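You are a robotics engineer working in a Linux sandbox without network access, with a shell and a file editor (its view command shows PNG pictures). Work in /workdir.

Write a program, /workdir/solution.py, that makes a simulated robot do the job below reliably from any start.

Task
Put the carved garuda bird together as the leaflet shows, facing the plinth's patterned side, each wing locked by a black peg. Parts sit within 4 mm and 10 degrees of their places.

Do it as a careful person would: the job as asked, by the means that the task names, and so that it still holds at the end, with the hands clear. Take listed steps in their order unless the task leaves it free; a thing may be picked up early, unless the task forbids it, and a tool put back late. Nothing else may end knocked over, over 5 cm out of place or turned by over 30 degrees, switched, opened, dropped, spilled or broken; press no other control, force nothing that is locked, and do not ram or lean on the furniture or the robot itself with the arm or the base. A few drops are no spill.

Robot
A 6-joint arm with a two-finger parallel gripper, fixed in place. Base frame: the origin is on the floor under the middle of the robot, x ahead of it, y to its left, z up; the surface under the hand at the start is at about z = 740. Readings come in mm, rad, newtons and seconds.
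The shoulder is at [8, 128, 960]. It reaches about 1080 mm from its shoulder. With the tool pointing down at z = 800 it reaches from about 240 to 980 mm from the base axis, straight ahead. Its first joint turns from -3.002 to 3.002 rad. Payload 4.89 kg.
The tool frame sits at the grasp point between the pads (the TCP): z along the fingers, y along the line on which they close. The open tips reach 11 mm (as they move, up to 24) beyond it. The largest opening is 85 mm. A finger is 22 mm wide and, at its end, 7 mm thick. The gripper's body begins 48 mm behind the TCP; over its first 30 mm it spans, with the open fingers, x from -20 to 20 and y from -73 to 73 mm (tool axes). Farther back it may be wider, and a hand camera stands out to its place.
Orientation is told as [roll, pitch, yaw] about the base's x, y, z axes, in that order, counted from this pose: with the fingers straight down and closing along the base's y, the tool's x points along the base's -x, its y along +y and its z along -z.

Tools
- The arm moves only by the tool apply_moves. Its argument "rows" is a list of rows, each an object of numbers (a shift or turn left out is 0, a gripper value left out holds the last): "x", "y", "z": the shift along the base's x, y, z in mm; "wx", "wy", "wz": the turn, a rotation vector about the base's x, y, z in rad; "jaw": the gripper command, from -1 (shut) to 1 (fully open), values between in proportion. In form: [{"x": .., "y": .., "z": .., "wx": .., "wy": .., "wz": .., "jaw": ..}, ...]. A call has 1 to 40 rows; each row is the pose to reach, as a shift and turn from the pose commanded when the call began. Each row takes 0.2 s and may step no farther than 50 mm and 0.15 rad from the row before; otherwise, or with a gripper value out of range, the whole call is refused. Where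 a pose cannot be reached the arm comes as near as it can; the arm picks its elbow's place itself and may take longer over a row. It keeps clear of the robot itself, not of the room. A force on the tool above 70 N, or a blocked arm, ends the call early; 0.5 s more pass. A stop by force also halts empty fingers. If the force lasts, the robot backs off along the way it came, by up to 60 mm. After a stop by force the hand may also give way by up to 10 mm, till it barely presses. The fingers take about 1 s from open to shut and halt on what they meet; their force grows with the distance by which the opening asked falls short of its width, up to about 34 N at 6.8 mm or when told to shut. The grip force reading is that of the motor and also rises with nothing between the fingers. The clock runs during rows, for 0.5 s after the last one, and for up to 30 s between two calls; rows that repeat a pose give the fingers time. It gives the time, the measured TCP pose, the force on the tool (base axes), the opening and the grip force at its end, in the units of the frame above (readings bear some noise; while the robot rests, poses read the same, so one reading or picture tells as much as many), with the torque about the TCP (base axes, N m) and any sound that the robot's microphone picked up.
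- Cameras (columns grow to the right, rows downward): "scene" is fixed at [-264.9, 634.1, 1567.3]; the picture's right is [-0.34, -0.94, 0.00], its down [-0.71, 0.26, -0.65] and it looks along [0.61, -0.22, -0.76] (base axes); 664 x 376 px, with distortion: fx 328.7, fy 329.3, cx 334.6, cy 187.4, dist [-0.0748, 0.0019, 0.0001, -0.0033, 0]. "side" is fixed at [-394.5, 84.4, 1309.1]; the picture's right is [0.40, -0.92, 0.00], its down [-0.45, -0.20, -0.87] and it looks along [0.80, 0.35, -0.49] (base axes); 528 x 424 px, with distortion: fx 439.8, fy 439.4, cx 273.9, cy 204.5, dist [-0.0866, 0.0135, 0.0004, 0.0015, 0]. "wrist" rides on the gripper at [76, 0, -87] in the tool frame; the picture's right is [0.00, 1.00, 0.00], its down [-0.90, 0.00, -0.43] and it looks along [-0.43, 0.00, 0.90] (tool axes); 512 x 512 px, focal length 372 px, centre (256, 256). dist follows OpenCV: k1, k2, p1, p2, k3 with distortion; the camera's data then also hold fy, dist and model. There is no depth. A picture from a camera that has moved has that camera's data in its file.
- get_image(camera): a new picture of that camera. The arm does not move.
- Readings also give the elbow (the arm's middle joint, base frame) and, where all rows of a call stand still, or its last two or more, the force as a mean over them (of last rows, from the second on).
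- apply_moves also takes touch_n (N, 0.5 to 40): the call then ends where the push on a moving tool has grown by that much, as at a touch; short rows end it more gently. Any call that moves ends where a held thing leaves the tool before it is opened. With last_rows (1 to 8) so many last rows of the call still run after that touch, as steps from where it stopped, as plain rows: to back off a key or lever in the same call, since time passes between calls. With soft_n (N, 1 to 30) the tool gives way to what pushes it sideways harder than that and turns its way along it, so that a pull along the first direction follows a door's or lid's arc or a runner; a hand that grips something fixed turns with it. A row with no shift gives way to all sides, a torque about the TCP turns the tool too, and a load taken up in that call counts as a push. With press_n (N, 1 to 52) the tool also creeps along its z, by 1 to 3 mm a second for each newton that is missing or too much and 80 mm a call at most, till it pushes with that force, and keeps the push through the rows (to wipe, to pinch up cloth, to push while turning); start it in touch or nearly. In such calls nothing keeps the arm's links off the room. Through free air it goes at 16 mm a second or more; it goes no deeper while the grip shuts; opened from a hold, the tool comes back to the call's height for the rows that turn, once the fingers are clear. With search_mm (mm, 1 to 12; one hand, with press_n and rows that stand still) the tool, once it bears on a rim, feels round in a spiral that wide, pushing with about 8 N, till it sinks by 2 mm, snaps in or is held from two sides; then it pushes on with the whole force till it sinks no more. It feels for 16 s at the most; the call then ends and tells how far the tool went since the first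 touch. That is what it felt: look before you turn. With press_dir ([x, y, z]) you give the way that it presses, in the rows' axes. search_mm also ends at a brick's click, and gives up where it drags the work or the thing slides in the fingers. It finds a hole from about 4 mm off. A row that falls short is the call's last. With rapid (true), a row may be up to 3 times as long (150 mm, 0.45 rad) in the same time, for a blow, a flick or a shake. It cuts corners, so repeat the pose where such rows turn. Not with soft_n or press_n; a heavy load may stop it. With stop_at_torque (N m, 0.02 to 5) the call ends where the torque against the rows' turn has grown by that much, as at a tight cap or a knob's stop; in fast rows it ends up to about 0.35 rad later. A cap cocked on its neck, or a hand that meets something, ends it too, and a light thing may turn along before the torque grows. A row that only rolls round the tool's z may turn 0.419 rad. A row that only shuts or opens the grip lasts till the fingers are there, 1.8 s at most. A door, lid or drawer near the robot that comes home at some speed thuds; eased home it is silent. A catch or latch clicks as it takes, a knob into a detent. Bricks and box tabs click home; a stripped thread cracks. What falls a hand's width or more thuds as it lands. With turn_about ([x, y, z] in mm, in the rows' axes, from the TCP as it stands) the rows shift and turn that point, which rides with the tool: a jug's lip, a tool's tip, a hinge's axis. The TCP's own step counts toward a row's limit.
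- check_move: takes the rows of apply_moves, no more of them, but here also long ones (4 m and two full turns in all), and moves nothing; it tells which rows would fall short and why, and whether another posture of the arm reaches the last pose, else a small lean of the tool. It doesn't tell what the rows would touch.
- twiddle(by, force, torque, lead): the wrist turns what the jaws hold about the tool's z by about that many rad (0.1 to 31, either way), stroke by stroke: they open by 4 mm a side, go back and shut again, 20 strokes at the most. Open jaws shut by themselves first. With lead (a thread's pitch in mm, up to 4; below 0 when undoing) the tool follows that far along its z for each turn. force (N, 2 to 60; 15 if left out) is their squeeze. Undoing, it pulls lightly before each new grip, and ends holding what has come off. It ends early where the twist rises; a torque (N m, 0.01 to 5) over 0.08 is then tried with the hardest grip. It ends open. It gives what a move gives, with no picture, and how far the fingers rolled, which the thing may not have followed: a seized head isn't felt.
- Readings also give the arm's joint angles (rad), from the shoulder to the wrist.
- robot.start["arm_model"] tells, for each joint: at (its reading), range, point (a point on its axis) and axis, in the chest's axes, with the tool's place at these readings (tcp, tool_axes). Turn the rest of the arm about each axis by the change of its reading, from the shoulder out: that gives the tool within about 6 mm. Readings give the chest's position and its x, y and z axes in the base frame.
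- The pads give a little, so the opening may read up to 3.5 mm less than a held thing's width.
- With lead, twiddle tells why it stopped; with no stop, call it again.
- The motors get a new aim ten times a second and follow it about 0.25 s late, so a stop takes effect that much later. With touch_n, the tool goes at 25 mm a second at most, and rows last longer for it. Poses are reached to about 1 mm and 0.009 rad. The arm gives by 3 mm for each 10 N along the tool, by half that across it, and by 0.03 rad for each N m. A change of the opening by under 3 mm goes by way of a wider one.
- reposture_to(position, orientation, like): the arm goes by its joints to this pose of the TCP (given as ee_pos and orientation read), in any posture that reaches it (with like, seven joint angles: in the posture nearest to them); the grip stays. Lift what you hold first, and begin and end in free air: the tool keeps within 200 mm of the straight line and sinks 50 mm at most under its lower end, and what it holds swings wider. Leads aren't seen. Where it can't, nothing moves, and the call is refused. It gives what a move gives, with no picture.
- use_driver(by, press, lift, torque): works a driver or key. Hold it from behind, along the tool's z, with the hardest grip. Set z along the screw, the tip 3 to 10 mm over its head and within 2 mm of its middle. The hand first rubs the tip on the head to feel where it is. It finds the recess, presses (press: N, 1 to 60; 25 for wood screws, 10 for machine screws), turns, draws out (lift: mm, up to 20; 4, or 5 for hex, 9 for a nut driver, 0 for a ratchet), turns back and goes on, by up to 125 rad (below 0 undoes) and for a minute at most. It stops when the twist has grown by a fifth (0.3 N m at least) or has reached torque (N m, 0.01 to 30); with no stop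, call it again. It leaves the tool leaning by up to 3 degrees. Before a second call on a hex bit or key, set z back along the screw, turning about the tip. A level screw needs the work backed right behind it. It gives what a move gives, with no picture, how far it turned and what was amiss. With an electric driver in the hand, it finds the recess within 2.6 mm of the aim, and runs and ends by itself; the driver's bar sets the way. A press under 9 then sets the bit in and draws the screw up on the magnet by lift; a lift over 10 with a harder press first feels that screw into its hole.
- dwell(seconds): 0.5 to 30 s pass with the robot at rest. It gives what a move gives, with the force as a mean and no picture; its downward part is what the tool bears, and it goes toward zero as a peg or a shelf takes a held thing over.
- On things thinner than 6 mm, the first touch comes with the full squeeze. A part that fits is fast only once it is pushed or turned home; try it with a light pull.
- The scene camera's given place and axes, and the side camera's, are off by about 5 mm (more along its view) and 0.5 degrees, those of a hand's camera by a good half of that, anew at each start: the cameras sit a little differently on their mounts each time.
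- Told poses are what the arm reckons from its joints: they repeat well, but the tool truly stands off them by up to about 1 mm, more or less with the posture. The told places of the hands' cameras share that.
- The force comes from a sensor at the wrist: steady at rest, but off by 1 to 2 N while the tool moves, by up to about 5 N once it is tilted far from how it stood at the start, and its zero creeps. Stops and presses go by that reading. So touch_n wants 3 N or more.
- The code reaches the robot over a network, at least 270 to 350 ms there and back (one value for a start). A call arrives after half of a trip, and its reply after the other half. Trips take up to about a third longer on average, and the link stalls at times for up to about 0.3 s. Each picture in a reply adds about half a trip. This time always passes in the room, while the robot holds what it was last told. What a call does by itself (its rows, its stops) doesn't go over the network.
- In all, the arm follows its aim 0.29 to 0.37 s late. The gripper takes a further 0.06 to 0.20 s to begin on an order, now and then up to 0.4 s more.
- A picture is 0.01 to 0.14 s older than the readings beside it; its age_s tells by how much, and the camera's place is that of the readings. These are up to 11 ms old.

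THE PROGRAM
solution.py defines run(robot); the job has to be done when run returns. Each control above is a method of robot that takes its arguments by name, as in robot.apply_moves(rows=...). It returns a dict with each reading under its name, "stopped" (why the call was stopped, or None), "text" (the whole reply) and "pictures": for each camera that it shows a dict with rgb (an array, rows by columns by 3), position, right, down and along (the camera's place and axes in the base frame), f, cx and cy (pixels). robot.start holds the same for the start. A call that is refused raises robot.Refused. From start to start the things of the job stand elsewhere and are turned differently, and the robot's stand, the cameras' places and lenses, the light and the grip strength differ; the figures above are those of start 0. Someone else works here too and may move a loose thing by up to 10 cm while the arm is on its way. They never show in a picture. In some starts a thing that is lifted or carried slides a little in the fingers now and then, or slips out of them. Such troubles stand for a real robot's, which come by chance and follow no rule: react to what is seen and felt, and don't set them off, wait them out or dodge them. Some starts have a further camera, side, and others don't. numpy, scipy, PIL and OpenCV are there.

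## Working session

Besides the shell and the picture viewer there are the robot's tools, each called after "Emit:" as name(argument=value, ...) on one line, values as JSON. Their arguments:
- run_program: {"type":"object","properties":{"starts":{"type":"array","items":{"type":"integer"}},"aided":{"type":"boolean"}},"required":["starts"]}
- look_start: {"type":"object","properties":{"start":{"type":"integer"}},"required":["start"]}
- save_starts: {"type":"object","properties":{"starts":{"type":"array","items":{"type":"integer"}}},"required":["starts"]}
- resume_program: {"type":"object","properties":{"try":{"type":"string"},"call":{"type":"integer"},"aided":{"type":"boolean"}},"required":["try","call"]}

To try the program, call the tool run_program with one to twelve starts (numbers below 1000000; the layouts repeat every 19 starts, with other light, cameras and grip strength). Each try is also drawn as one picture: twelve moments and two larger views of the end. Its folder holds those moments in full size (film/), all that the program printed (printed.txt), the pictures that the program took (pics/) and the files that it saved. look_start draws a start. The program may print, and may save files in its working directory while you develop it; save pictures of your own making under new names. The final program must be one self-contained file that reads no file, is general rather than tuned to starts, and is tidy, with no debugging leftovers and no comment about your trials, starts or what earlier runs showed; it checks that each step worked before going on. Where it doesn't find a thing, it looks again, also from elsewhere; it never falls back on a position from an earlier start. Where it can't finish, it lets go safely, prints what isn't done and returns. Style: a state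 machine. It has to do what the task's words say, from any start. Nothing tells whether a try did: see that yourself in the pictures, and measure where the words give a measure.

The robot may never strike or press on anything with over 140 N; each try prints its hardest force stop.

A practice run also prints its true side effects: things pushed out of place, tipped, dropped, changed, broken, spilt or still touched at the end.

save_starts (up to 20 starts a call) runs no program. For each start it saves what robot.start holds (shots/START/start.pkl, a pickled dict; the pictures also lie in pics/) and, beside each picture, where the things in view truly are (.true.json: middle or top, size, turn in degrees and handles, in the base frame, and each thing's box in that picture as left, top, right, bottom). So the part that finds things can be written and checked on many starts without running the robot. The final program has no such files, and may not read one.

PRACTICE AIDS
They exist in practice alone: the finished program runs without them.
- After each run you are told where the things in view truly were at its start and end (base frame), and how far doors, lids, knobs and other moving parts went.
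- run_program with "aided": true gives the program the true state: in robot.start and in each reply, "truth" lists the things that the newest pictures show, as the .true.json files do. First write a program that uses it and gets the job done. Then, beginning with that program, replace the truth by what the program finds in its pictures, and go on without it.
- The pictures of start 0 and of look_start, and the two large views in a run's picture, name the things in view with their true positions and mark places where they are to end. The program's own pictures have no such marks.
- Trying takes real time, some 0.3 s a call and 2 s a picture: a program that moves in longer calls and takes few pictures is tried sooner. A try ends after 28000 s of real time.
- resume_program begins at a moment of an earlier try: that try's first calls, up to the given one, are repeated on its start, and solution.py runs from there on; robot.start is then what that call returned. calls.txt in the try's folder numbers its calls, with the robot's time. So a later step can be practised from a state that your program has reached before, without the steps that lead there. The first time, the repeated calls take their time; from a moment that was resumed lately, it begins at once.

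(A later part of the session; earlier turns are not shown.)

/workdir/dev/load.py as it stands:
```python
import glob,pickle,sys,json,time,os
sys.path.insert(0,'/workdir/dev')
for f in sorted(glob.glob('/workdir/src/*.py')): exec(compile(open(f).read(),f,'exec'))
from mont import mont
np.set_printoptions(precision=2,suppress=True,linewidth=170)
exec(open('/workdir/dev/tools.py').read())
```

View /workdir/tmp/r.png

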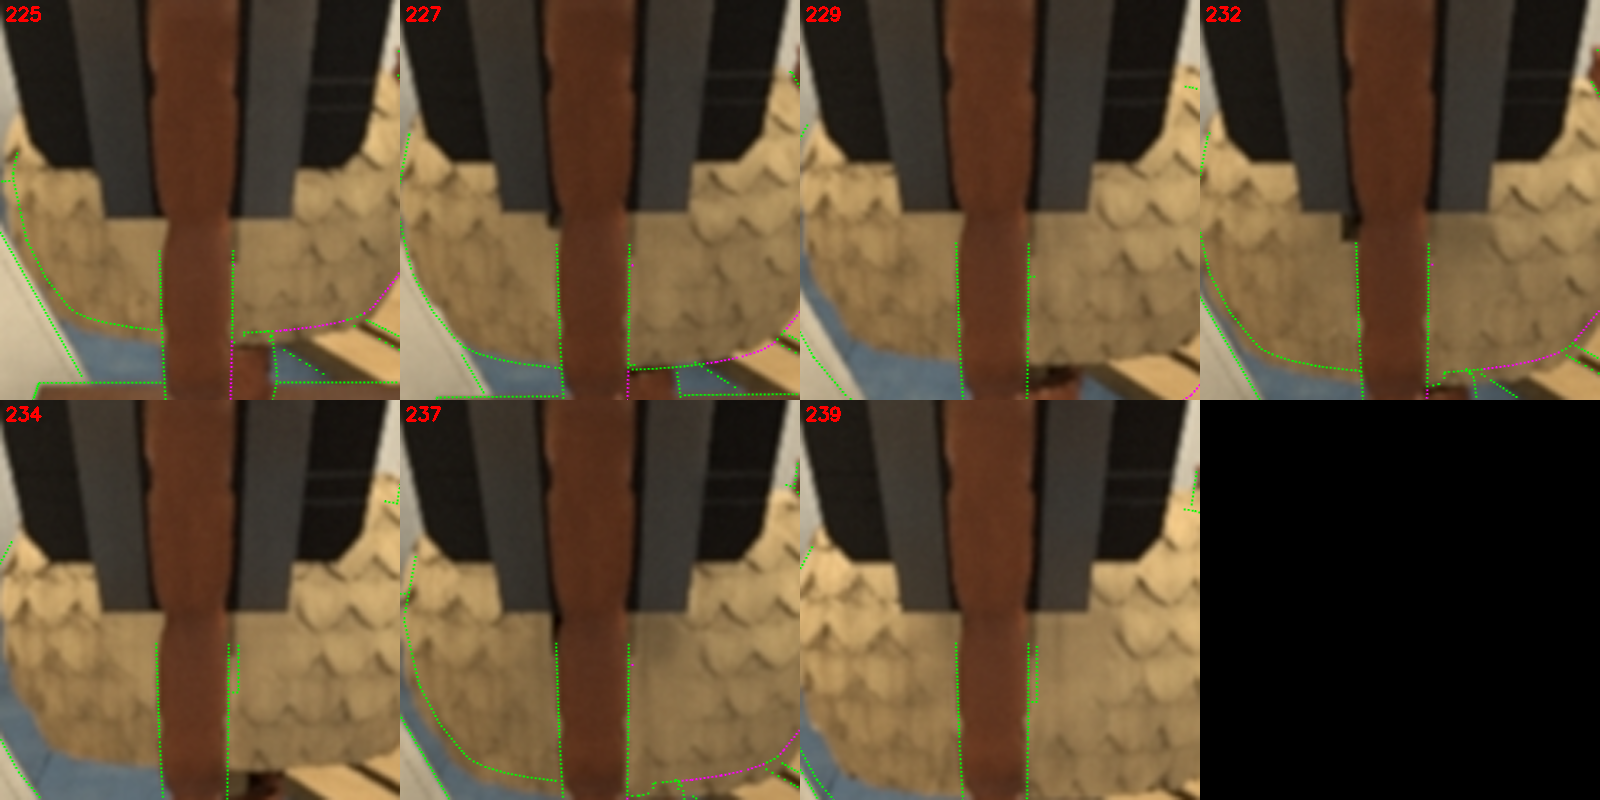

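```bash
cd /workdir && for d in runs/021_start*; do echo "## $d"; awk '/^== /{st=$2; k=$3; n=$4} / wing w7 | wing w[0-9]+ /{print n, $0} /^== INSERT wing/{f=1} f&&/fit_held/{print "    ", n, $0; f=0} /SEATED (left|right) wing/{print "    ", n, $0}' $d/log.txt | sed 's/  */ /g' | cut -c1-170; done
```

```text
## runs/021_start2
#216 left wing w7 open 31/23 lift 25 cost 0.0 short 0 tcp [48. 0. 24.63] z [ 0. 0. -1.] y [0. 1. 0.] lean 0/0
 #225 best 0.72 [fit_held 1] wing [575.9 566.2 887.4] yaw 6.6 tilt 0.2 | err [-2.1 0.2 0.4] tyaw 6 ttilt 0
 #232 SEATED left wing like 0.85 gap 0.91 beside 0.78 ang 3.7 wing [532.1 560.5 883.6] yaw 5.4 tilt 3.7 | err [-0.9 -0.5 -0.4] tyaw 6 ttilt 3
#247 right wing w7 open 31/23 lift 25 cost 0.0 short 0 tcp [48. 0. 24.63] z [ 0. 0. -1.] y [0. 1. 0.] lean 0/0
 #256 best 0.71 [fit_held 1] wing [344.3 541.1 886.6] yaw -173.9 tilt 0.2 | err [ 1.3 -0.9 -0.4] tyaw -174 ttilt 0
 #263 SEATED right wing like 0.80 gap 0.94 beside 0.77 ang 3.6 wing [388.5 545.1 884. ] yaw -174.6 tilt 3.4 | err [ 0.5 -0.9 -1. ] tyaw -174 ttilt 3
 #351 SEATED right wing like 0.30 gap 11.61 beside 1.43 ang 7.9 wing [383.1 537.5 888.9] yaw -165.3 tilt 4.0 | err [14.1 -2.5 23.9] tyaw -172 ttilt 21
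#399 right wing w7 open 31/23 lift 25 cost 0.3 short 0 tcp [48. 0. 24.63] z [ 0. 0. -1.] y [0. 1. 0.] lean 21/0
 #413 SEATED right wing like 0.04 gap 6.11 beside 0.13 ang 2.3 wing [413.9 545.7 886.8] yaw -173.3 tilt 2.2 | err [56.9 7.7 90.8] tyaw -177 ttilt 50
#472 right wing w7 open 31/23 lift 25 cost 0.6 short 0 tcp [45.25 0. 24.27] z [ 0.26 0. -0.97] y [0. 1. 0.] lean 35/15
 #481 best 0.72 [fit_held 1] wing [372.5 543.7 886.5] yaw -174.0 tilt 0.3 | err [ 0.5 -0.3 -1.5] tyaw -174 ttilt 0
 #492 SEATED right wing like 0.81 gap 0.84 beside 0.78 ang 3.7 wing [418.8 549.7 884. ] yaw -175.5 tilt 3.6 | err [ 0.8 -1.3 -1. ] tyaw -175 ttilt 3
## runs/021_start3
#152 right wing w7 open 31/23 lift 25 cost 3.0 short 0 tcp [92.52 0. 42.52] z [-0.71 0. -0.71] y [ 0. -1. 0.] lean 45/45
 #161 best 0.51 [fit_held 1] wing [465.5 478.4 887.1] yaw 177.0 tilt 0.1 | err [-1.5 0.4 9.1] tyaw 177 ttilt 6
#215 right wing w7 open 31/23 lift 25 cost 3.0 short 0 tcp [92.52 0. 42.52] z [-0.71 0. -0.71] y [ 0. -1. 0.] lean 45/45
 #224 best 0.55 [fit_held 1] wing [548.2 472.8 887. ] yaw 173.8 tilt 0.3 | err [-0.8 0.8 0. ] tyaw 173 ttilt 0
 #247 SEATED right wing like 0.82 gap 6.41 beside 1.22 ang 6.3 wing [616.1 464.2 882.5] yaw 174.8 tilt 5.2 | err [ 0.1 -0.8 -0.5] tyaw 175 ttilt 5
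#253 right wing w7 open 31/23 lift 25 cost 0.1 short 0 tcp [48. 0. 24.63] z [ 0. 0. -1.] y [0. 1. 0.] lean 5/0
 #268 SEATED right wing like 0.82 gap 4.56 beside 1.15 ang 5.6 wing [633.3 463.8 883. ] yaw 174.5 tilt 4.6 | err [-0.7 -0.2 -1. ] tyaw 175 ttilt 4
#274 right wing w7 open 31/23 lift 25 cost 0.0 short 0 tcp [48. 0. 24.63] z [ 0. 0. -1.] y [0. 1. 0.] lean 5/0
 #287 SEATED right wing like 0.83 gap 1.62 beside 0.96 ang 4.6 wing [639.2 463.5 883.9] yaw 174.1 tilt 3.8 | err [-0.8 -0.5 -0.1] tyaw 174 ttilt 3
#293 right wing w7 open 31/23 lift 25 cost 0.1 short 0 tcp [48. 0. 24.63] z [ 0. 0. -1.] y [0. 1. 0.] lean 4/0
 #303 SEATED right wing like 0.84 gap 1.09 beside 0.95 ang 4.4 wing [640.2 464.3 883.6] yaw 173.3 tilt 3.9 | err [-0.8 -0.7 -1.4] tyaw 174 ttilt 3
#318 left wing w7 open 31/23 lift 25 cost 1.1 short 0 tcp [62.25 0. 40.27] z [ 0.26 0. -0.97] y [0. 1. 0.] lean 15/15
 #327 best 0.73 [fit_held 1] wing [826.9 436.2 886.9] yaw -10.0 tilt 0.1 | err [-2.1 0.2 -0.1] tyaw -10 ttilt 0
 #334 SEATED left wing like 0.85 gap 0.95 beside 0.78 ang 3.5 wing [783.3 444.1 884. ] yaw -9.6 tilt 3.4 | err [-1.7 0.1 -1. ] tyaw -10 ttilt 3
## runs/021_start4
#150 left wing w7 open 31/23 lift 25 cost 0.0 short 0 tcp [48. 0. 24.63] z [ 0. 0. -1.] y [0. 1. 0.] lean 0/0
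 #159 best 0.73 [fit_held 1] wing [486.2 510.8 887.5] yaw -9.3 tilt 0.2 | err [-2.8 1.8 0.5] tyaw -10 ttilt 0
 #166 SEATED left wing like 0.83 gap 1.28 beside 0.75 ang 3.5 wing [442.4 516.9 884.1] yaw -9.5 tilt 3.5 | err [-1.6 0.9 -0.9] tyaw -10 ttilt 3
#181 right wing w7 open 31/23 lift 25 cost 0.0 short 0 tcp [48. 0. 24.63] z [ 0. 0. -1.] y [0. 1. 0.] lean 0/0
 #191 best 0.60 [fit_held 1] wing [255.5 548.9 887. ] yaw 170.7 tilt 0.0 | err [ 5.5 -0.1 8. ] tyaw 171 ttilt 12
#246 right wing w7 open 31/23 lift 25 cost 0.0 short 0 tcp [48. 0. 24.63] z [ 0. 0. -1.] y [0. 1. 0.] lean 0/0
 #256 best 0.72 [fit_held 1] wing [276.7 544.5 887.3] yaw 170.4 tilt 0.1 | err [ 0.7 -0.5 0.3] tyaw 170 ttilt 0
 #263 SEATED right wing like 0.84 gap 1.13 beside 0.75 ang 3.7 wing [315. 538.8 884. ] yaw 170.0 tilt 3.5 | err [ 0. 0.8 -1. ] tyaw 170 ttilt 3
## runs/021_start5
#196 left wing w7 open 31/23 lift 25 cost 0.0 short 0 tcp [48. 0. 24.63] z [ 0. 0. -1.] y [0. 1. 0.] lean 0/0
 #205 best 0.77 [fit_held 1] wing [521.9 475.8 886.6] yaw -8.7 tilt 0.3 | err [-1.1 0.8 -0.4] tyaw -9 ttilt 0
 #212 SEATED left wing like 0.84 gap 0.86 beside 0.63 ang 3.3 wing [477.8 481.3 884.2] yaw -9.3 tilt 3.2 | err [-1.2 0.3 0.2] tyaw -10 ttilt 3
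#227 right wing w7 open 31/23 lift 25 cost 0.0 short 0 tcp [48. 0. 24.63] z [ 0. 0. -1.] y [0. 1. 0.] lean 0/0
 #237 best 0.76 [fit_held 1] wing [292.1 511.2 886.8] yaw 171.2 tilt 0.3 | err [2.1 0.2 0.8] tyaw 171 ttilt 0
 #244 SEATED right wing like 0.84 gap 0.89 beside 0.86 ang 3.8 wing [335.6 504.9 883.5] yaw 170.9 tilt 3.8 | err [ 0.6 -0.1 -1.5] tyaw 171 ttilt 3
## runs/021_start6
#151 left wing w7 open 31/23 lift 25 cost 0.0 short 0 tcp [48. 0. 24.63] z [ 0. 0. -1.] y [0. 1. 0.] lean 0/0
 #160 best 0.73 [fit_held 1] wing [628.9 510.4 887. ] yaw -8.7 tilt 0.2 | err [-2.1 0.4 2. ] tyaw -9 ttilt 2
 #167 SEATED left wing like 0.85 gap 0.86 beside 0.86 ang 3.6 wing [584.7 516.3 884.1] yaw -9.6 tilt 3.5 | err [-0.3 -0.7 -0.9] tyaw -10 ttilt 3
#215 right wing w7 open 31/23 lift 25 cost 0.0 short 0 tcp [48. 0. 24.63] z [ 0. 0. -1.] y [0. 1. 0.] lean 0/0
 #224 best 0.76 [fit_held 1] wing [398.6 546.4 886.8] yaw 171.0 tilt 0.1 | err [ 1.6 0.4 -0.2] tyaw 172 ttilt 0
 #231 SEATED right wing like 0.85 gap 0.80 beside 0.77 ang 3.4 wing [442.7 538.9 884. ] yaw 171.4 tilt 3.5 | err [ 1.7 -1.1 -1. ] tyaw 171 ttilt 3
## runs/021_start7
 #156 SEATED left wing like 0.07 gap 25.57 beside 1.27 ang 6.7 wing [464.6 518.5 891.3] yaw -4.3 tilt 4.5 | err [-118.4 22.5 98.3] tyaw -171 ttilt 0
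 #156 SEATED right wing like 0.00 gap -0.04 beside 0.29 ang 1.4 wing [305.3 540.7 888.3] yaw 169.9 tilt 1.2 | err [-277.7 44.7 95.3] tyaw -171 ttilt 0
 #175 SEATED left wing like 0.03 gap 5.78 beside 0.50 ang 3.7 wing [446.7 517.4 888.4] yaw -7.1 tilt 3.0 | err [-136.3 21.4 95.4] tyaw -171 ttilt 0
 #175 SEATED right wing like 0.00 gap -0.00 beside 0.00 ang 0.0 wing [304.4 540.2 887.3] yaw 170.7 tilt 0.1 | err [-278.6 44.2 94.3] tyaw -171 ttilt 0
#193 left wing w7 open 31/23 lift 25 cost 5.2 short 0 tcp [105. 0. 82.63] z [ 0. 0. -1.] y [0. 1. 0.] lean 0/0
#193 left wing w7 open 31/23 lift 25 cost 0.0 short 0 tcp [48. 0. 24.63] z [ 0. 0. -1.] y [0. 1. 0.] lean 1/0
#193 left wing w7 open 31/23 lift 25 cost 0.0 short 0 tcp [48. 0. 24.63] z [ 0. 0. -1.] y [0. 1. 0.] lean 1/0
#193 left wing w7 open 31/23 lift 25 cost 0.0 short 0 tcp [48. 0. 24.63] z [ 0. 0. -1.] y [0. 1. 0.] lean 1/0
#193 left wing w7 open 31/23 lift 25 cost 0.0 short 0 tcp [48. 0. 24.63] z [ 0. 0. -1.] y [0. 1. 0.] lean 1/0
#193 right wing w7 open 31/23 lift 25 cost 0.2 short 0 tcp [42.68 0. 23.21] z [ 0.5 0. -0.87] y [0. 1. 0.] lean 19/30
#193 right wing w7 open 31/23 lift 25 cost 0.6 short 0 tcp [45.25 0. 24.27] z [ 0.26 0. -0.97] y [0. 1. 0.] lean 34/15
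#193 right wing w7 open 31/23 lift 25 cost 0.2 short 0 tcp [42.68 0. 23.21] z [ 0.5 0. -0.87] y [0. 1. 0.] lean 19/30
#193 right wing w7 open 31/23 lift 25 cost 0.2 short 0 tcp [42.68 0. 23.21] z [ 0.5 0. -0.87] y [0. 1. 0.] lean 19/30
#193 left wing w7 open 31/23 lift 25 cost 5.2 short 0 tcp [105. 0. 82.63] z [ 0. 0. -1.] y [0. 1. 0.] lean 0/0
#193 left wing w7 open 31/23 lift 25 cost 0.0 short 0 tcp [48. 0. 24.63] z [ 0. 0. -1.] y [0. 1. 0.] lean 1/0
#193 left wing w7 open 31/23 lift 25 cost 0.0 short 0 tcp [48. 0. 24.63] z [ 0. 0. -1.] y [0. 1. 0.] lean 1/0
#193 left wing w7 open 31/23 lift 25 cost 0.0 short 0 tcp [48. 0. 24.63] z [ 0. 0. -1.] y [0. 1. 0.] lean 1/0
#193 left wing w7 open 31/23 lift 25 cost 0.0 short 0 tcp [48. 0. 24.63] z [ 0. 0. -1.] y [0. 1. 0.] lean 1/0
#193 right wing w7 open 31/23 lift 25 cost 0.2 short 0 tcp [42.68 0. 23.21] z [ 0.5 0. -0.87] y [0. 1. 0.] lean 19/30
#193 right wing w7 open 31/23 lift 25 cost 0.6 short 0 tcp [45.25 0. 24.27] z [ 0.26 0. -0.97] y [0. 1. 0.] lean 34/15
#193 right wing w7 open 31/23 lift 25 cost 0.2 short 0 tcp [42.68 0. 23.21] z [ 0.5 0. -0.87] y [0. 1. 0.] lean 19/30
#193 right wing w7 open 31/23 lift 25 cost 0.2 short 0 tcp [42.68 0. 23.21] z [ 0.5 0. -0.87] y [0. 1. 0.] lean 19/30
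#203 left wing w7 open 31/23 lift 25 cost 0.0 short 0 tcp [48. 0. 24.63] z [ 0. 0. -1.] y [0. 1. 0.] lean 0/0
 #213 best 0.73 [fit_held 1] wing [488.2 510. 887.5] yaw -9.1 tilt 0.2 | err [-0.8 1. 0.5] tyaw -9 ttilt 0
 #220 SEATED left wing like 0.85 gap 1.14 beside 0.72 ang 3.4 wing [443.9 516.8 884. ] yaw -9.5 tilt 3.5 | err [ 0.9 0.8 -1. ] tyaw -9 ttilt 3
#235 right wing w7 open 31/23 lift 25 cost 5.2 short 0 tcp [105. 0. 82.63] z [ 0. 0. -1.] y [0. 1. 0.] lean 0/0
#235 right wing w7 open 31/23 lift 25 cost 0.0 short 0 tcp [48. 0. 24.63] z [ 0. 0. -1.] y [0. 1. 0.] lean 1/0
#235 right wing w7 open 31/23 lift 25 cost 0.0 short 0 tcp [48. 0. 24.63] z [ 0. 0. -1.] y [0. 1. 0.] lean 1/0
#235 right wing w7 open 31/23 lift 25 cost 0.0 short 0 tcp [48. 0. 24.63] z [ 0. 0. -1.] y [0. 1. 0.] lean 1/0
#235 right wing w7 open 31/23 lift 25 cost 0.0 short 0 tcp [48. 0. 24.63] z [ 0. 0. -1.] y [0. 1. 0.] lean 1/0
#235 right wing w7 open 31/23 lift 25 cost 0.2 short 0 tcp [42.68 0. 23.21] z [ 0.5 0. -0.87] y [0. 1. 0.] lean 19/30
#235 right wing w7 open 31/23 lift 25 cost 0.6 short 0 tcp [45.25 0. 24.27] z [ 0.26 0. -0.97] y [0. 1. 0.] lean 34/15
#235 right wing w7 open 31/23 lift 25 cost 0.2 short 0 tcp [42.68 0. 23.21] z [ 0.5 0. -0.87] y [0. 1. 0.] lean 19/30
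#235 right wing w7 open 31/23 lift 25 cost 0.2 short 0 tcp [42.68 0. 23.21] z [ 0.5 0. -0.87] y [0. 1. 0.] lean 19/30
#235 right wing w7 open 31/23 lift 25 cost 5.2 short 0 tcp [105. 0. 82.63] z [ 0. 0. -1.] y [0. 1. 0.] lean 0/0
#235 right wing w7 open 31/23 lift 25 cost 0.0 short 0 tcp [48. 0. 24.63] z [ 0. 0. -1.] y [0. 1. 0.] lean 1/0
#235 right wing w7 open 31/23 lift 25 cost 0.0 short 0 tcp [48. 0. 24.63] z [ 0. 0. -1.] y [0. 1. 0.] lean 1/0
#235 right wing w7 open 31/23 lift 25 cost 0.0 short 0 tcp [48. 0. 24.63] z [ 0. 0. -1.] y [0. 1. 0.] lean 1/0
#235 right wing w7 open 31/23 lift 25 cost 0.0 short 0 tcp [48. 0. 24.63] z [ 0. 0. -1.] y [0. 1. 0.] lean 1/0
#235 right wing w7 open 31/23 lift 25 cost 0.2 short 0 tcp [42.68 0. 23.21] z [ 0.5 0. -0.87] y [0. 1. 0.] lean 19/30
#235 right wing w7 open 31/23 lift 25 cost 0.6 short 0 tcp [45.25 0. 24.27] z [ 0.26 0. -0.97] y [0. 1. 0.] lean 34/15
#235 right wing w7 open 31/23 lift 25 cost 0.2 short 0 tcp [42.68 0. 23.21] z [ 0.5 0. -0.87] y [0. 1. 0.] lean 19/30
#235 right wing w7 open 31/23 lift 25 cost 0.2 short 0 tcp [42.68 0. 23.21] z [ 0.5 0. -0.87] y [0. 1. 0.] lean 19/30
#254 right wing w7 open 31/23 lift 25 cost 5.2 short 0 tcp [105. 0. 82.63] z [ 0. 0. -1.] y [0. 1. 0.] lean 0/0
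#254 right wing w7 open 31/23 lift 25 cost 0.0 short 0 tcp [48. 0. 24.63] z [ 0. 0. -1.] y [0. 1. 0.] lean 1/0
#254 right wing w7 open 31/23 lift 25 cost 0.0 short 0 tcp [48. 0. 24.63] z [ 0. 0. -1.] y [0. 1. 0.] lean 1/0
#254 right wing w7 open 31/23 lift 25 cost 0.0 short 0 tcp [48. 0. 24.63] z [ 0. 0. -1.] y [0. 1. 0.] lean 1/0
#254 right wing w7 open 31/23 lift 25 cost 0.0 short 0 tcp [48. 0. 24.63] z [ 0. 0. -1.] y [0. 1. 0.] lean 1/0
#254 right wing w7 open 31/23 lift 25 cost 0.2 short 0 tcp [42.68 0. 23.21] z [ 0.5 0. -0.87] y [0. 1. 0.] lean 19/30
#254 right wing w7 open 31/23 lift 25 cost 0.6 short 0 tcp [45.25 0. 24.27] z [ 0.26 0. -0.97] y [0. 1. 0.] lean 34/15
#254 right wing w7 open 31/23 lift 25 cost 0.2 short 0 tcp [42.68 0. 23.21] z [ 0.5 0. -0.87] y [0. 1. 0.] lean 19/30
#254 right wing w7 open 31/23 lift 25 cost 0.2 short 0 tcp [42.68 0. 23.21] z [ 0.5 0. -0.87] y [0. 1. 0.] lean 19/30
#254 right wing w7 open 31/23 lift 25 cost 5.2 short 0 tcp [105. 0. 82.63] z [ 0. 0. -1.] y [0. 1. 0.] lean 0/0
#254 right wing w7 open 31/23 lift 25 cost 0.0 short 0 tcp [48. 0. 24.63] z [ 0. 0. -1.] y [0. 1. 0.] lean 1/0
#254 right wing w7 open 31/23 lift 25 cost 0.0 short 0 tcp [48. 0. 24.63] z [ 0. 0. -1.] y [0. 1. 0.] lean 1/0
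#254 right wing w7 open 31/23 lift 25 cost 0.0 short 0 tcp [48. 0. 24.63] z [ 0. 0. -1.] y [0. 1. 0.] lean 1/0
#254 right wing w7 open 31/23 lift 25 cost 0.0 short 0 tcp [48. 0. 24.63] z [ 0. 0. -1.] y [0. 1. 0.] lean 1/0
#254 right wing w7 open 31/23 lift 25 cost 0.2 short 0 tcp [42.68 0. 23.21] z [ 0.5 0. -0.87] y [0. 1. 0.] lean 19/30
#254 right wing w7 open 31/23 lift 25 cost 0.6 short 0 tcp [45.25 0. 24.27] z [ 0.26 0. -0.97] y [0. 1. 0.] lean 34/15
#254 right wing w7 open 31/23 lift 25 cost 0.2 short 0 tcp [42.68 0. 23.21] z [ 0.5 0. -0.87] y [0. 1. 0.] lean 19/30
#254 right wing w7 open 31/23 lift 25 cost 0.2 short 0 tcp [42.68 0. 23.21] z [ 0.5 0. -0.87] y [0. 1. 0.] lean 19/30
#273 right wing w7 open 31/23 lift 25 cost 5.5 short 0 tcp [107.7 0. 83.33] z [ 0. 0. -1.] y [0. 1. 0.] lean 0/0
#273 right wing w7 open 31/23 lift 25 cost 0.0 short 0 tcp [48. 0. 24.63] z [ 0. 0. -1.] y [0. 1. 0.] lean 1/0
#273 right wing w7 open 31/23 lift 25 cost 0.0 short 0 tcp [48. 0. 24.63] z [ 0. 0. -1.] y [0. 1. 0.] lean 1/0
#273 right wing w7 open 31/23 lift 25 cost 0.0 short 0 tcp [48. 0. 24.63] z [ 0. 0. -1.] y [0. 1. 0.] lean 1/0
#273 right wing w7 open 31/23 lift 25 cost 0.0 short 0 tcp [48. 0. 24.63] z [ 0. 0. -1.] y [0. 1. 0.] lean 1/0
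#273 right wing w7 open 31/23 lift 25 cost 0.2 short 0 tcp [42.68 0. 23.21] z [ 0.5 0. -0.87] y [0. 1. 0.] lean 19/30
#273 right wing w7 open 31/23 lift 25 cost 0.6 short 0 tcp [45.25 0. 24.27] z [ 0.26 0. -0.97] y [0. 1. 0.] lean 34/15
#273 right wing w7 open 31/23 lift 25 cost 0.2 short 0 tcp [42.68 0. 23.21] z [ 0.5 0. -0.87] y [0. 1. 0.] lean 19/30
#273 right wing w7 open 31/23 lift 25 cost 0.2 short 0 tcp [42.68 0. 23.21] z [ 0.5 0. -0.87] y [0. 1. 0.] lean 19/30
#273 right wing w7 open 31/23 lift 25 cost 5.5 short 0 tcp [107.7 0. 83.33] z [ 0. 0. -1.] y [0. 1. 0.] lean 0/0
#273 right wing w7 open 31/23 lift 25 cost 0.0 short 0 tcp [48. 0. 24.63] z [ 0. 0. -1.] y [0. 1. 0.] lean 1/0
#273 right wing w7 open 31/23 lift 25 cost 0.0 short 0 tcp [48. 0. 24.63] z [ 0. 0. -1.] y [0. 1. 0.] lean 1/0
#273 right wing w7 open 31/23 lift 25 cost 0.0 short 0 tcp [48. 0. 24.63] z [ 0. 0. -1.] y [0. 1. 0.] lean 1/0
#273 right wing w7 open 31/23 lift 25 cost 0.0 short 0 tcp [48. 0. 24.63] z [ 0. 0. -1.] y [0. 1. 0.] lean 1/0
#273 right wing w7 open 31/23 lift 25 cost 0.2 short 0 tcp [42.68 0. 23.21] z [ 0.5 0. -0.87] y [0. 1. 0.] lean 19/30
#273 right wing w7 open 31/23 lift 25 cost 0.6 short 0 tcp [45.25 0. 24.27] z [ 0.26 0. -0.97] y [0. 1. 0.] lean 34/15
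#273 right wing w7 open 31/23 lift 25 cost 0.2 short 0 tcp [42.68 0. 23.21] z [ 0.5 0. -0.87] y [0. 1. 0.] lean 19/30
#273 right wing w7 open 31/23 lift 25 cost 0.2 short 0 tcp [42.68 0. 23.21] z [ 0.5 0. -0.87] y [0. 1. 0.] lean 19/30
#283 right wing w7 open 31/23 lift 25 cost 5.2 short 0 tcp [105. 0. 82.63] z [ 0. 0. -1.] y [0. 1. 0.] lean 0/0
#283 right wing w7 open 31/23 lift 25 cost 0.0 short 0 tcp [48. 0. 24.63] z [ 0. 0. -1.] y [0. 1. 0.] lean 1/0
#283 right wing w7 open 31/23 lift 25 cost 0.0 short 0 tcp [48. 0. 24.63] z [ 0. 0. -1.] y [0. 1. 0.] lean 1/0
#283 right wing w7 open 31/23 lift 25 cost 0.0 short 0 tcp [48. 0. 24.63] z [ 0. 0. -1.] y [0. 1. 0.] lean 1/0
#283 right wing w7 open 31/23 lift 25 cost 0.0 short 0 tcp [48. 0. 24.63] z [ 0. 0. -1.] y [0. 1. 0.] lean 1/0
#283 right wing w7 open 31/23 lift 25 cost 0.2 short 0 tcp [42.68 0. 23.21] z [ 0.5 0. -0.87] y [0. 1. 0.] lean 19/30
#283 right wing w7 open 31/23 lift 25 cost 0.6 short 0 tcp [45.25 0. 24.27] z [ 0.26 0. -0.97] y [0. 1. 0.] lean 34/15
#283 right wing w7 open 31/23 lift 25 cost 0.2 short 0 tcp [42.68 0. 23.21] z [ 0.5 0. -0.87] y [0. 1. 0.] lean 19/30
#283 right wing w7 open 31/23 lift 25 cost 0.2 short 0 tcp [42.68 0. 23.21] z [ 0.5 0. -0.87] y [0. 1. 0.] lean 19/30
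#283 right wing w7 open 31/23 lift 25 cost 5.2 short 0 tcp [105. 0. 82.63] z [ 0. 0. -1.] y [0. 1. 0.] lean 0/0
#283 right wing w7 open 31/23 lift 25 cost 0.0 short 0 tcp [48. 0. 24.63] z [ 0. 0. -1.] y [0. 1. 0.] lean 1/0
#283 right wing w7 open 31/23 lift 25 cost 0.0 short 0 tcp [48. 0. 24.63] z [ 0. 0. -1.] y [0. 1. 0.] lean 1/0
#283 right wing w7 open 31/23 lift 25 cost 0.0 short 0 tcp [48. 0. 24.63] z [ 0. 0. -1.] y [0. 1. 0.] lean 1/0
#283 right wing w7 open 31/23 lift 25 cost 0.0 short 0 tcp [48. 0. 24.63] z [ 0. 0. -1.] y [0. 1. 0.] lean 1/0
#283 right wing w7 open 31/23 lift 25 cost 0.2 short 0 tcp [42.68 0. 23.21] z [ 0.5 0. -0.87] y [0. 1. 0.] lean 19/30
#283 right wing w7 open 31/23 lift 25 cost 0.6 short 0 tcp [45.25 0. 24.27] z [ 0.26 0. -0.97] y [0. 1. 0.] lean 34/15
#283 right wing w7 open 31/23 lift 25 cost 0.2 short 0 tcp [42.68 0. 23.21] z [ 0.5 0. -0.87] y [0. 1. 0.] lean 19/30
#283 right wing w7 open 31/23 lift 25 cost 0.2 short 0 tcp [42.68 0. 23.21] z [ 0.5 0. -0.87] y [0. 1. 0.] lean 19/30
#293 right wing w7 open 31/23 lift 25 cost 5.2 short 0 tcp [105. 0. 82.63] z [ 0. 0. -1.] y [0. 1. 0.] lean 0/0
#293 right wing w7 open 31/23 lift 25 cost 0.0 short 0 tcp [48. 0. 24.63] z [ 0. 0. -1.] y [0. 1. 0.] lean 1/0
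#293 right wing w7 open 31/23 lift 25 cost 0.0 short 0 tcp [48. 0. 24.63] z [ 0. 0. -1.] y [0. 1. 0.] lean 1/0
#293 right wing w7 open 31/23 lift 25 cost 0.0 short 0 tcp [48. 0. 24.63] z [ 0. 0. -1.] y [0. 1. 0.] lean 1/0
#293 right wing w7 open 31/23 lift 25 cost 0.0 short 0 tcp [48. 0. 24.63] z [ 0. 0. -1.] y [0. 1. 0.] lean 1/0
#293 right wing w7 open 31/23 lift 25 cost 0.2 short 0 tcp [42.68 0. 23.21] z [ 0.5 0. -0.87] y [0. 1. 0.] lean 19/30
#293 right wing w7 open 31/23 lift 25 cost 0.6 short 0 tcp [45.25 0. 24.27] z [ 0.26 0. -0.97] y [0. 1. 0.] lean 34/15
#293 right wing w7 open 31/23 lift 25 cost 0.2 short 0 tcp [42.68 0. 23.21] z [ 0.5 0. -0.87] y [0. 1. 0.] lean 19/30
#293 right wing w7 open 31/23 lift 25 cost 0.2 short 0 tcp [42.68 0. 23.21] z [ 0.5 0. -0.87] y [0. 1. 0.] lean 19/30
#293 right wing w7 open 31/23 lift 25 cost 5.2 short 0 tcp [105. 0. 82.63] z [ 0. 0. -1.] y [0. 1. 0.] lean 0/0
#293 right wing w7 open 31/23 lift 25 cost 0.0 short 0 tcp [48. 0. 24.63] z [ 0. 0. -1.] y [0. 1. 0.] lean 1/0
#293 right wing w7 open 31/23 lift 25 cost 0.0 short 0 tcp [48. 0. 24.63] z [ 0. 0. -1.] y [0. 1. 0.] lean 1/0
#293 right wing w7 open 31/23 lift 25 cost 0.0 short 0 tcp [48. 0. 24.63] z [ 0. 0. -1.] y [0. 1. 0.] lean 1/0
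#293 right wing w7 open 31/23 lift 25 cost 0.0 short 0 tcp [48. 0. 24.63] z [ 0. 0. -1.] y [0. 1. 0.] lean 1/0
#293 right wing w7 open 31/23 lift 25 cost 0.2 short 0 tcp [42.68 0. 23.21] z [ 0.5 0. -0.87] y [0. 1. 0.] lean 19/30
#293 right wing w7 open 31/23 lift 25 cost 0.6 short 0 tcp [45.25 0. 24.27] z [ 0.26 0. -0.97] y [0. 1. 0.] lean 34/15
#293 right wing w7 open 31/23 lift 25 cost 0.2 short 0 tcp [42.68 0. 23.21] z [ 0.5 0. -0.87] y [0. 1. 0.] lean 19/30
#293 right wing w7 open 31/23 lift 25 cost 0.2 short 0 tcp [42.68 0. 23.21] z [ 0.5 0. -0.87] y [0. 1. 0.] lean 19/30
#303 right wing w7 open 31/23 lift 25 cost 5.5 short 0 tcp [107.7 0. 83.33] z [ 0. 0. -1.] y [0. 1. 0.] lean 0/0
#303 right wing w7 open 31/23 lift 25 cost 0.0 short 0 tcp [48. 0. 24.63] z [ 0. 0. -1.] y [0. 1. 0.] lean 1/0
#303 right wing w7 open 31/23 lift 25 cost 0.0 short 0 tcp [48. 0. 24.63] z [ 0. 0. -1.] y [0. 1. 0.] lean 1/0
#303 right wing w7 open 31/23 lift 25 cost 0.0 short 0 tcp [48. 0. 24.63] z [ 0. 0. -1.] y [0. 1. 0.] lean 1/0
#303 right wing w7 open 31/23 lift 25 cost 0.0 short 0 tcp [48. 0. 24.63] z [ 0. 0. -1.] y [0. 1. 0.] lean 1/0
#303 right wing w7 open 31/23 lift 25 cost 0.2 short 0 tcp [42.68 0. 23.21] z [ 0.5 0. -0.87] y [0. 1. 0.] lean 19/30
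#303 right wing w7 open 31/23 lift 25 cost 0.6 short 0 tcp [45.25 0. 24.27] z [ 0.26 0. -0.97] y [0. 1. 0.] lean 34/15
#303 right wing w7 open 31/23 lift 25 cost 0.2 short 0 tcp [42.68 0. 23.21] z [ 0.5 0. -0.87] y [0. 1. 0.] lean 19/30
#303 right wing w7 open 31/23 lift 25 cost 0.2 short 0 tcp [42.68 0. 23.21] z [ 0.5 0. -0.87] y [0. 1. 0.] lean 19/30
#303 right wing w7 open 31/23 lift 25 cost 5.5 short 0 tcp [107.7 0. 83.33] z [ 0. 0. -1.] y [0. 1. 0.] lean 0/0
#303 right wing w7 open 31/23 lift 25 cost 0.0 short 0 tcp [48. 0. 24.63] z [ 0. 0. -1.] y [0. 1. 0.] lean 1/0
#303 right wing w7 open 31/23 lift 25 cost 0.0 short 0 tcp [48. 0. 24.63] z [ 0. 0. -1.] y [0. 1. 0.] lean 1/0
#303 right wing w7 open 31/23 lift 25 cost 0.0 short 0 tcp [48. 0. 24.63] z [ 0. 0. -1.] y [0. 1. 0.] lean 1/0
#303 right wing w7 open 31/23 lift 25 cost 0.0 short 0 tcp [48. 0. 24.63] z [ 0. 0. -1.] y [0. 1. 0.] lean 1/0
#303 right wing w7 open 31/23 lift 25 cost 0.2 short 0 tcp [42.68 0. 23.21] z [ 0.5 0. -0.87] y [0. 1. 0.] lean 19/30
#303 right wing w7 open 31/23 lift 25 cost 0.6 short 0 tcp [45.25 0. 24.27] z [ 0.26 0. -0.97] y [0. 1. 0.] lean 34/15
#303 right wing w7 open 31/23 lift 25 cost 0.2 short 0 tcp [42.68 0. 23.21] z [ 0.5 0. -0.87] y [0. 1. 0.] lean 19/30
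#303 right wing w7 open 31/23 lift 25 cost 0.2 short 0 tcp [42.68 0. 23.21] z [ 0.5 0. -0.87] y [0. 1. 0.] lean 19/30
```

```bash
cd /workdir && cat dev/tools.py; cat dev/t11.py; cat dev/t14.py; cat src/b_shapes.py | sed -n 1,190p
```

```text
NAMES={'bird plinth':'plinth','carved bird body':'body','bird leg':'leg','carved wing':'wing','black locking peg':'peg','fan-shaped tail':'tail','bird neck':'neck','beaked bird head':'head','red crest':'crest','leg holder':'leg holder','wing holder':'wing holder','bird leaflet':'leaflet'}
TC={'plinth':(0,0,14),'body':(0,-1,28),'leg':(0,-5,40.5),'wing':(51.5,0,33),'peg':(0,0,23.5),'tail':(0,0,55),'neck':(0,0,28),'head':(0,-10,16),'crest':(0,0,22.5),'leg holder':(0,0,11),'wing holder':(0,0,13),'leaflet':(0,0,132.5)}
def true_thing(t):
    k=NAMES[t['name']]
    return Thing(k,upright(t['centre'],t['yaw']*DEG)@turn(EX*t['tilt']*DEG)@shift(*-np.array(TC[k],float)))
def show(t): return f"{t.kind} {np.round(apply(t.pose,TC[t.kind]),1)} yaw {yaw_of(t.pose)/DEG:.1f} tilt {tilt_of(t.pose)/DEG:.1f}"
def overlay(view,things,h=256,size=512,c=None,flip=True,hand=False):
    c=np.array([256,256]) if c is None else np.round(c).astype(int); z=size/2/h
    im=cv2.getRectSubPix(view.rgb,(2*h,2*h),(c[0]-.5,c[1]-.5))
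    im=np.clip(cv2.resize(im,(size,size),interpolation=cv2.INTER_CUBIC),0,255).astype(np.uint8)[:,:,::-1].copy()
    for t in things:
        o=Outline(t,Canvas(view,[o for o in things if o is not t]),max(1.,4/z))
        for p,same in zip((o.pixels-c+h+.5)*z-.5,o.inside==o.outside): cv2.circle(im,tuple(np.round(p*4).astype(int)),2,(255,0,255) if same else (0,255,0),-1,cv2.LINE_AA,2)
    return im[::-1,::-1].copy() if flip else im
def views4(pat,w=85):
    D=pickle.load(open('/workdir/tmp/delta4.pkl','rb')); V=[]
    for fn in sorted(glob.glob(pat)):
        d=pickle.load(open(fn,'rb')); v=View(d['pictures']['wrist'],d.get('last',{}).get('width',w),CAMERA_MOUNT@D,np.array([0,.03])); v.name=fn; v.truth=d.get('truth'); V.append(v)
    return V
TAB=Thing('table',np.eye(4),Shape([box(BLUE,(-400,1200),(100,900),(700,740))]))
def grid(c,r,s=5): 
    a=np.arange(-r,r+1,s); return np.stack(np.meshgrid(a,a),-1).reshape(-1,2)+np.array(c[:2],float)
import inspect
def pfit(fn,sets,prior=1.5,reaches=(5,3,3,2,2,2),others=(),verbose=True):
    """sets: [(views,pose)]"""
    sig=inspect.signature(fn).parameters; names=list(sig); p0=np.array([float(sig[n].default) for n in names]); n=len(p0)
    nv=sum(len(s[0]) for s in sets); x=np.zeros(n+6*len(sets)+2*nv)
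    spread=np.r_[np.full(n,prior),np.tile([9,9,9,.2,.2,.2],len(sets)),np.full(2*nv,.3)]
    BB=[[Canvas(v,[TAB,*(s[2] if len(s)>2 else others)]) for v in s[0]] for s in sets]
    for reach in reaches:
        S=fn(*(p0+x[:n])); E=np.vstack([p.ends for p in S.pieces]); EC=np.concatenate([[p.colour]*len(p.ends) for p in S.pieces]); dE=[]
        for k in range(n):
            S2=fn(*(p0+x[:n]+.02*np.eye(n)[k]))
            def near(p,q):
                d=q.vertices[np.linalg.norm(p.ends[:,:,None]-q.vertices,axis=3).argmin(2)]-p.ends
                return d*(np.linalg.norm(d,axis=2,keepdims=True)<.1)/.02
            dE.append(np.vstack([near(p,q) for p,q in zip(S.pieces,S2.pieces)]))
        dE=np.array(dE).reshape(n,len(E),2,3); R,O,W=[],[],[]; j=0; ths=[]
        for i,(s,B) in enumerate(zip(sets,BB)):
            g=Guess(Thing(fn.__name__,s[1],S),frame=shift(*s[1][:3,3])); c=x[n+6*i:][:6]; th=g.moved(c); ths.append(th)
            for b in B:
                o=Outline(th,b,2.); off,sure=o.measure(reach); r=o.rates(apply(g.frame,c[:3])); P=apply(inverse(th.pose),o.points)
                d=E[:,1]-E[:,0]; a=np.clip(((P[:,None]-E[:,0])*d).sum(2)/(d*d).sum(1),0,1); e=(np.linalg.norm(E[:,0]+a[...,None]*d-P[:,None],axis=2)+(EC!=o.inside[:,None])).argmin(1); a=a[np.arange(len(e)),e][:,None]
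                J=np.zeros((len(P),len(x))); J[:,:n]=np.einsum('knd,nd->nk',dE[:,e,0]*(1-a)+dE[:,e,1]*a,r[:,:3]@th.pose[:3,:3]); J[:,n+6*i:n+6*i+6]=r; q=n+6*len(sets)+2*j; J[:,q:q+2]=o.normals; j+=1
                R.append(J);O.append(off-o.normals@x[q:q+2]);W.append(sure)
        O=np.concatenate(O);W=np.concatenate(W); x+=robust_step(np.vstack(R),O,W*4,reach/3,x,spread)
    if verbose: print(fn.__name__,'res',np.median(abs(O[W>.5])).round(2),','.join(f'{k}={v:.2f}' for k,v in zip(names,p0+x[:n])),[show(t) for t in ths if t.kind in TC])
    return ths
import pickle
def _pid(o):
    if isinstance(o,type) and globals().get(o.__name__) is o and o.__name__ not in('Rotation',): return ('class',o.__name__)
    if isinstance(o,Shape):
        for k,s in SHAPES.items():
            if s is o: return ('shape',k)
    if isinstance(o,Place) and o.name in PLACES: return ('place',o.name)
    if type(o).__name__=='Tap': return ('robot',0)
    if isinstance(o,enum.Enum): return ('state',o.name)
    if isinstance(o,View): return ('view',0)
def dump(o,fn):
    class P(pickle.Pickler):
        def persistent_id(s,o): return _pid(o)
    with open(fn,'wb') as f: P(f).dump(o)
def undump(fn,robot=None):
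    class U(pickle.Unpickler):
        def persistent_load(s,p): return {'class':lambda n:globals()[n],'shape':SHAPES.get,'place':PLACES.get,'robot':lambda n:robot,'state':lambda n:State[n],'view':lambda n:None}[p[0]](p[1])
    return U(open(fn,'rb')).load()
def rundir(r):
    import glob
    return sorted(glob.glob(f'/workdir/runs/*{r}' if '_' in str(r) else f'/workdir/runs/{int(r):03d}_*'))[-1]
def getv(r,n,mount=None):
    d=undump(f'{rundir(r)}/v/{n:04d}.pkl'); p=d['pic']; p['rgb']=cv2.imdecode(p['rgb'],1)
    v=View(p,d['opening'],d['mount'] if mount is None else mount,d['cast']); v.job=d['job']; v.truth=d['truth']; v.n=n
    return v
def vnums(r):
    import os
    return sorted(int(f[:4]) for f in os.listdir(rundir(r)+'/v'))
def gets(r,n):
    import glob
    return undump([f for f in sorted(glob.glob(rundir(r)+'/s/*'),key=os.path.getmtime) if int(f.split('/')[-1][:4])>=n][0])['job']
exec(open('/workdir/dev/load.py').read())
def true_scene(s,upto):
    sc=Scene(); seen={}
    for f in glob.glob(f'/workdir/shots/{s}/pics/*.true.json'):
        for t in json.load(open(f))['things']: seen[(t['name'],tuple(t['centre']))]=t
    th=[true_thing(t) for t in seen.values()]
    c=np.vstack([ring(t.shape.radius*.7+70,z,*t.centre[:2],count=8) for t in th for z in (720,740)]); sc.table=Thing('table',np.eye(4),Shape([Solid(c,BLUE)]))
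    sc.bird['plinth']=[t for t in th if t.kind=='plinth'][0]; sc.loose=[t for t in th if t.kind!='plinth']
    src=None
    for n,p in PLACES.items():
        c=[t for t in sc.loose if t.kind==p.kind]
        if c: sc.loose.remove(c[0])
        if n==upto: src=c[0] if c else None; break
        sc.bird[n]=Thing(p.kind,sc.seat(p))
    return sc,src
if __name__=='__main__':
  rng=np.random.default_rng(1)
  for name in sys.argv[2:]:
    place=PLACES[name]; kind=place.kind; R=rests(kind); print(name,[np.round(r[2,:3],1).tolist() for r in R]); res=collections.defaultdict(str); tmax=0
    for i in range(int(sys.argv[1])):
        s=rng.choice([0,1,2,3,4,5,6,7,8,9,11,12,13,15,16,17,18]); sc,src=true_scene(s,name)
        if src is None: continue
        r=i%len(R); sp=sc.space()
        for _ in range(200):
            a=rng.random(); p=src.centre*a+sc.bird['plinth'].centre*(1-a)+rng.normal(size=3)*45; p[2]=740
            for b in sp.boards:
                if b.kind!='leaflet' and b.distance(p[None]+EZ*6)<-5: p[2]=740+b.shape.solids[0].high[2]
            part=Thing(kind,upright(p,rng.random()*7)@R[r])
            if sp.clearance(part.at(shift(z=1)@part.pose))>.5 and sc.table.distance(part.centre[None]*(1,1,0)+730*EZ)<-5: break
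        sc.loose.append(part); goals={place:same_poses(kind,sc.goal(place))}
        t=time.time(); P=fitting_plans(part,goals,sp); c='D'
        if not P:
            P=resting_plans(part,goals,sp,sc.free_spots(part)); c='r' if P and fitting_plans(part.at(P[0].goal),goals,sp,1) else 'm' if P else 'X'
        tmax=max(tmax,time.time()-t); res[r]+=c
    print('   ',dict(res),f'{tmax:.1f}s',flush=True)
exec(open('/workdir/dev/load.py').read())
import re
cv2.setNumThreads(1)
_s=search
def search(kind,B,*a):
    t=_s(kind,B,*a)
    if t: n=showing(B,t.centre); t.merit=likeness(t,n); t.g=gain_of(t,n)/(len(n)+.5)/t.shape.radius**2
    return t
for r in sys.argv[1:]:
    log=open(rundir(r)+'/log.txt').read(); n1=int(re.search(r'== CHOOSE \w+ #(\d+)',log)[1])
    ns=[n for n in vnums(r) if n<=n1]; V=[getv(r,n) for n in ns[:-5]]; j=gets(r,n1); M=j.arm.mount
    T={}
    for v in V:
        for t in v.truth or []: T[t['name'],tuple(np.round(np.array(t['centre'])/30))]=t
    sc=j.scene; sc.loose=[]; sc.bird={}; t0=time.process_time()
    sc.discover(['plinth'],V); m0=sc.bird['plinth'].merit; m=j.lookout.calibrate(V); sc.discover(FURNITURE+PARTS,V)
    D=inverse(M)@j.arm.mount; out=[]
    for t in sc.loose:
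        c=apply(t.pose,TC[t.kind]); e=min([length(c-x['centre']) for x in T.values() if NAMES.get(x['name'])==t.kind],default=-1)
        out.append(f'{t.kind} {t.merit:.2f}/{t.g:.2f}'+(f' ERR{e:.0f}' if e>4 else ''))
    print(r,f'{m0:.2f}->{m:.2f} cpu {time.process_time()-t0:.0f}',D[:3,3],'missing',sc.missing(FURNITURE+PARTS),'; '.join(out),flush=True)


# ----------------------------------------------------------------------------
# Shapes: every thing is a set of coloured convex solids with marks on them.
# ----------------------------------------------------------------------------

(BLUE, WOOD, BROWN, RUSSET, RED, GOLD, BLACK, WHITE,
 HOLE, PATTERN, PRINT, ROOM, HAND) = range(13)


class Solid:
    """The convex hull of some points, with its faces and edges."""

    def __init__(self, points, colour):
        points = np.unique(np.round(np.asarray(points, float), 6), axis=0)
        hull = ConvexHull(points)
        _, first, face = np.unique(np.round(hull.equations, 3) + 0.0, axis=0,
                                   return_index=True, return_inverse=True)
        face = face.ravel()
        self.colour = colour
        self.planes = hull.equations[first]
        self.vertices = points[hull.vertices]
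        self.triangles, self.normals = points[hull.simplices], hull.equations[:, :3]
        self.low, self.high = points.min(0), points.max(0)
        ends, sides = [], []
        for i, (corners, neighbours) in enumerate(zip(hull.simplices, hull.neighbors)):
            for k, j in enumerate(neighbours):
                if i < j and face[i] != face[j]:
                    ends.append(points[np.delete(corners, k)])
                    sides.append((face[i], face[j]))
        self.ends, self.sides = np.array(ends), np.array(sides)

    def front(self, eye):
        return self.planes[:, :3] @ eye + self.planes[:, 3] > 1e-6

    def outline(self, eye):
        """The edges that bound the solid as seen from a point."""
        front = self.front(eye)
        return self.ends[front[self.sides[:, 0]] != front[self.sides[:, 1]]]

    def distance(self, points):
        """A lower bound of each point's distance from the solid; below 0 inside."""
        return (points @ self.planes[:, :3].T + self.planes[:, 3]).max(1)


class Mark:
    """A convex patch on a flat face, such as the mouth of a hole."""

    def __init__(self, rim, normal=EZ, colour=HOLE):
        self.colour = colour
        self.vertices = np.asarray(rim, float)
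        self.centre = self.vertices.mean(0)
        self.planes = np.r_[normal, -normal @ self.centre - 0.3][None]
        self.ends = np.stack([self.vertices, np.roll(self.vertices, -1, 0)], 1)
        self.triangles = np.insert(self.ends, 2, self.centre, axis=1)
        self.normals = np.tile(normal, (len(self.ends), 1))

    def front(self, eye):
        return self.planes[:, :3] @ unit(eye - self.centre) > 0.2

    def outline(self, eye):
        return self.ends if self.front(eye).all() else self.ends[:0]


class Shape:
    def __init__(self, solids, marks=()):
        self.solids, self.pieces = list(solids), [*solids, *marks]
        self.vertices = np.vstack([solid.vertices for solid in self.solids])
        self.low, self.high = self.vertices.min(0), self.vertices.max(0)
        self.centre = (self.low + self.high) / 2
        self.radius = np.linalg.norm(self.vertices - self.centre, axis=1).max()

    def exposed(self, points):
        return np.all([solid.distance(points) > -0.05 for solid in self.solids], axis=0)

    @functools.cache
    def skin(self, count):
        """About so many points spread over the surface, with normals, colours and areas."""
        triangles = np.vstack([piece.triangles for piece in self.pieces])
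        normals = np.vstack([piece.normals for piece in self.pieces])
        colours = np.concatenate([[piece.colour] * len(piece.normals) for piece in self.pieces])
        spans = triangles[:, 1:] - triangles[:, :1]
        areas = np.cumsum(np.linalg.norm(np.cross(spans[:, 0], spans[:, 1]), axis=1) / 2)
        index = np.searchsorted(areas, (np.arange(count) + 0.5) * areas[-1] / count)
        shares = np.outer(np.arange(1, count + 1), (0.754878, 0.569840)) % 1
        shares = np.where(shares.sum(1, keepdims=True) > 1, 1 - shares, shares)
        points = triangles[index, 0] + np.einsum('nk,nkd->nd', shares, spans[index])
        keep = self.exposed(points + 0.2 * normals[index])
        return points[keep], normals[index][keep], colours[index][keep], areas[-1] / count

    def cloud(self):
        """Points on the faces and along the edges, close enough to check clearances with."""
        spacing = np.clip(self.radius / 14, 2.5, 12)
        ends = np.vstack([solid.ends for solid in self.solids])
        edges = [np.linspace(a, b, int(length(b - a) / spacing) + 2) for a, b in ends]
        points = np.vstack([self.vertices, *edges, self.skin(int(self.skin(1)[3] / spacing ** 2))[0]])
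        return points[np.unique(np.round(points * 2 / spacing), axis=0, return_index=True)[1]]


def ring(radius, z, x=0.0, y=0.0, radius_y=None, count=24):
    angle = np.arange(count) * 2 * np.pi / count
    return np.c_[x + radius * np.cos(angle), y + (radius_y or radius) * np.sin(angle),
                 np.full(count, z)]


def rectangle(width, depth, z, x=0.0, y=0.0):
    return np.array([(x + i * width / 2, y + j * depth / 2, z)
                     for i, j in ((-1, -1), (1, -1), (1, 1), (-1, 1))])


def block(colour, *layers, x=0.0, y=0.0):
    """A solid through rectangular layers (width, depth, z)."""
    return Solid(np.vstack([rectangle(*layer, x, y) for layer in layers]), colour)


def box(colour, xs, ys, zs):
    return Solid(list(itertools.product(xs, ys, zs)), colour)


def turned(colour, *layers):
    """A solid through round layers (radius, z)."""
    return Solid(np.vstack([ring(*layer) for layer in layers]), colour)


def oval(colour, *layers, half_width=np.inf):
    """A solid through elliptic layers (half width, half depth, z), cut flat at the sides."""
    points = np.vstack([ring(a, z, radius_y=b, count=32) for a, b, z in layers])
    points[:, 0] = np.clip(points[:, 0], -half_width, half_width)
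    return Solid(points, colour)


def rod(colour, start, start_radius, end, end_radius):
    """A tapered rod with round ends."""
    ball = np.vstack([ring(np.cos(a), np.sin(a), count=10) for a in np.array([0, 40, 75]) * DEG])
    ball = apply(turn(turn_onto(EZ, unit(np.subtract(end, start)))), ball)
    return Solid(np.vstack([start - ball * start_radius, end + ball * end_radius]), colour)


def plate(colour, thickness, outline):
    """A flat solid with a convex outline in the x-z plane."""
    return Solid([(x, side * thickness / 2, z) for x, z in outline for side in (-1, 1)], colour)


def prism(colour, width, outline):
    """A solid with a convex outline in the y-z plane."""
    return Solid([(side * width / 2, y, z) for y, z in outline for side in (-1, 1)], colour)


def mirrored(outline):
    return [(-a, b) for a, b in outline]


class Thing:
    """A shape at a pose."""

    def __init__(self, kind, frame, shape=None):
        self.kind, self.pose = kind, frame
        self.shape = shape or SHAPES[kind]

    @property
    def centre(self):
        return apply(self.pose, self.shape.centre)

    @property
    def vertices(self):
        return apply(self.pose, self.shape.vertices)

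    @property
    def cloud(self):
        return apply(self.pose, self.shape.cloud)

    def at(self, frame):
        return Thing(self.kind, frame, self.shape)

    def distance(self, points, within=30.0):
        """The least distance of the points from the thing, up to a limit."""
        def near(body, local):
            return local[((local > body.low - within) & (local < body.high + within)).all(1)]

        points = near(self.shape, apply(inverse(self.pose), points))
        for solid in self.shape.solids if len(points) else ():
            within = solid.distance(near(solid, points)).min(initial=within)
        return within
```

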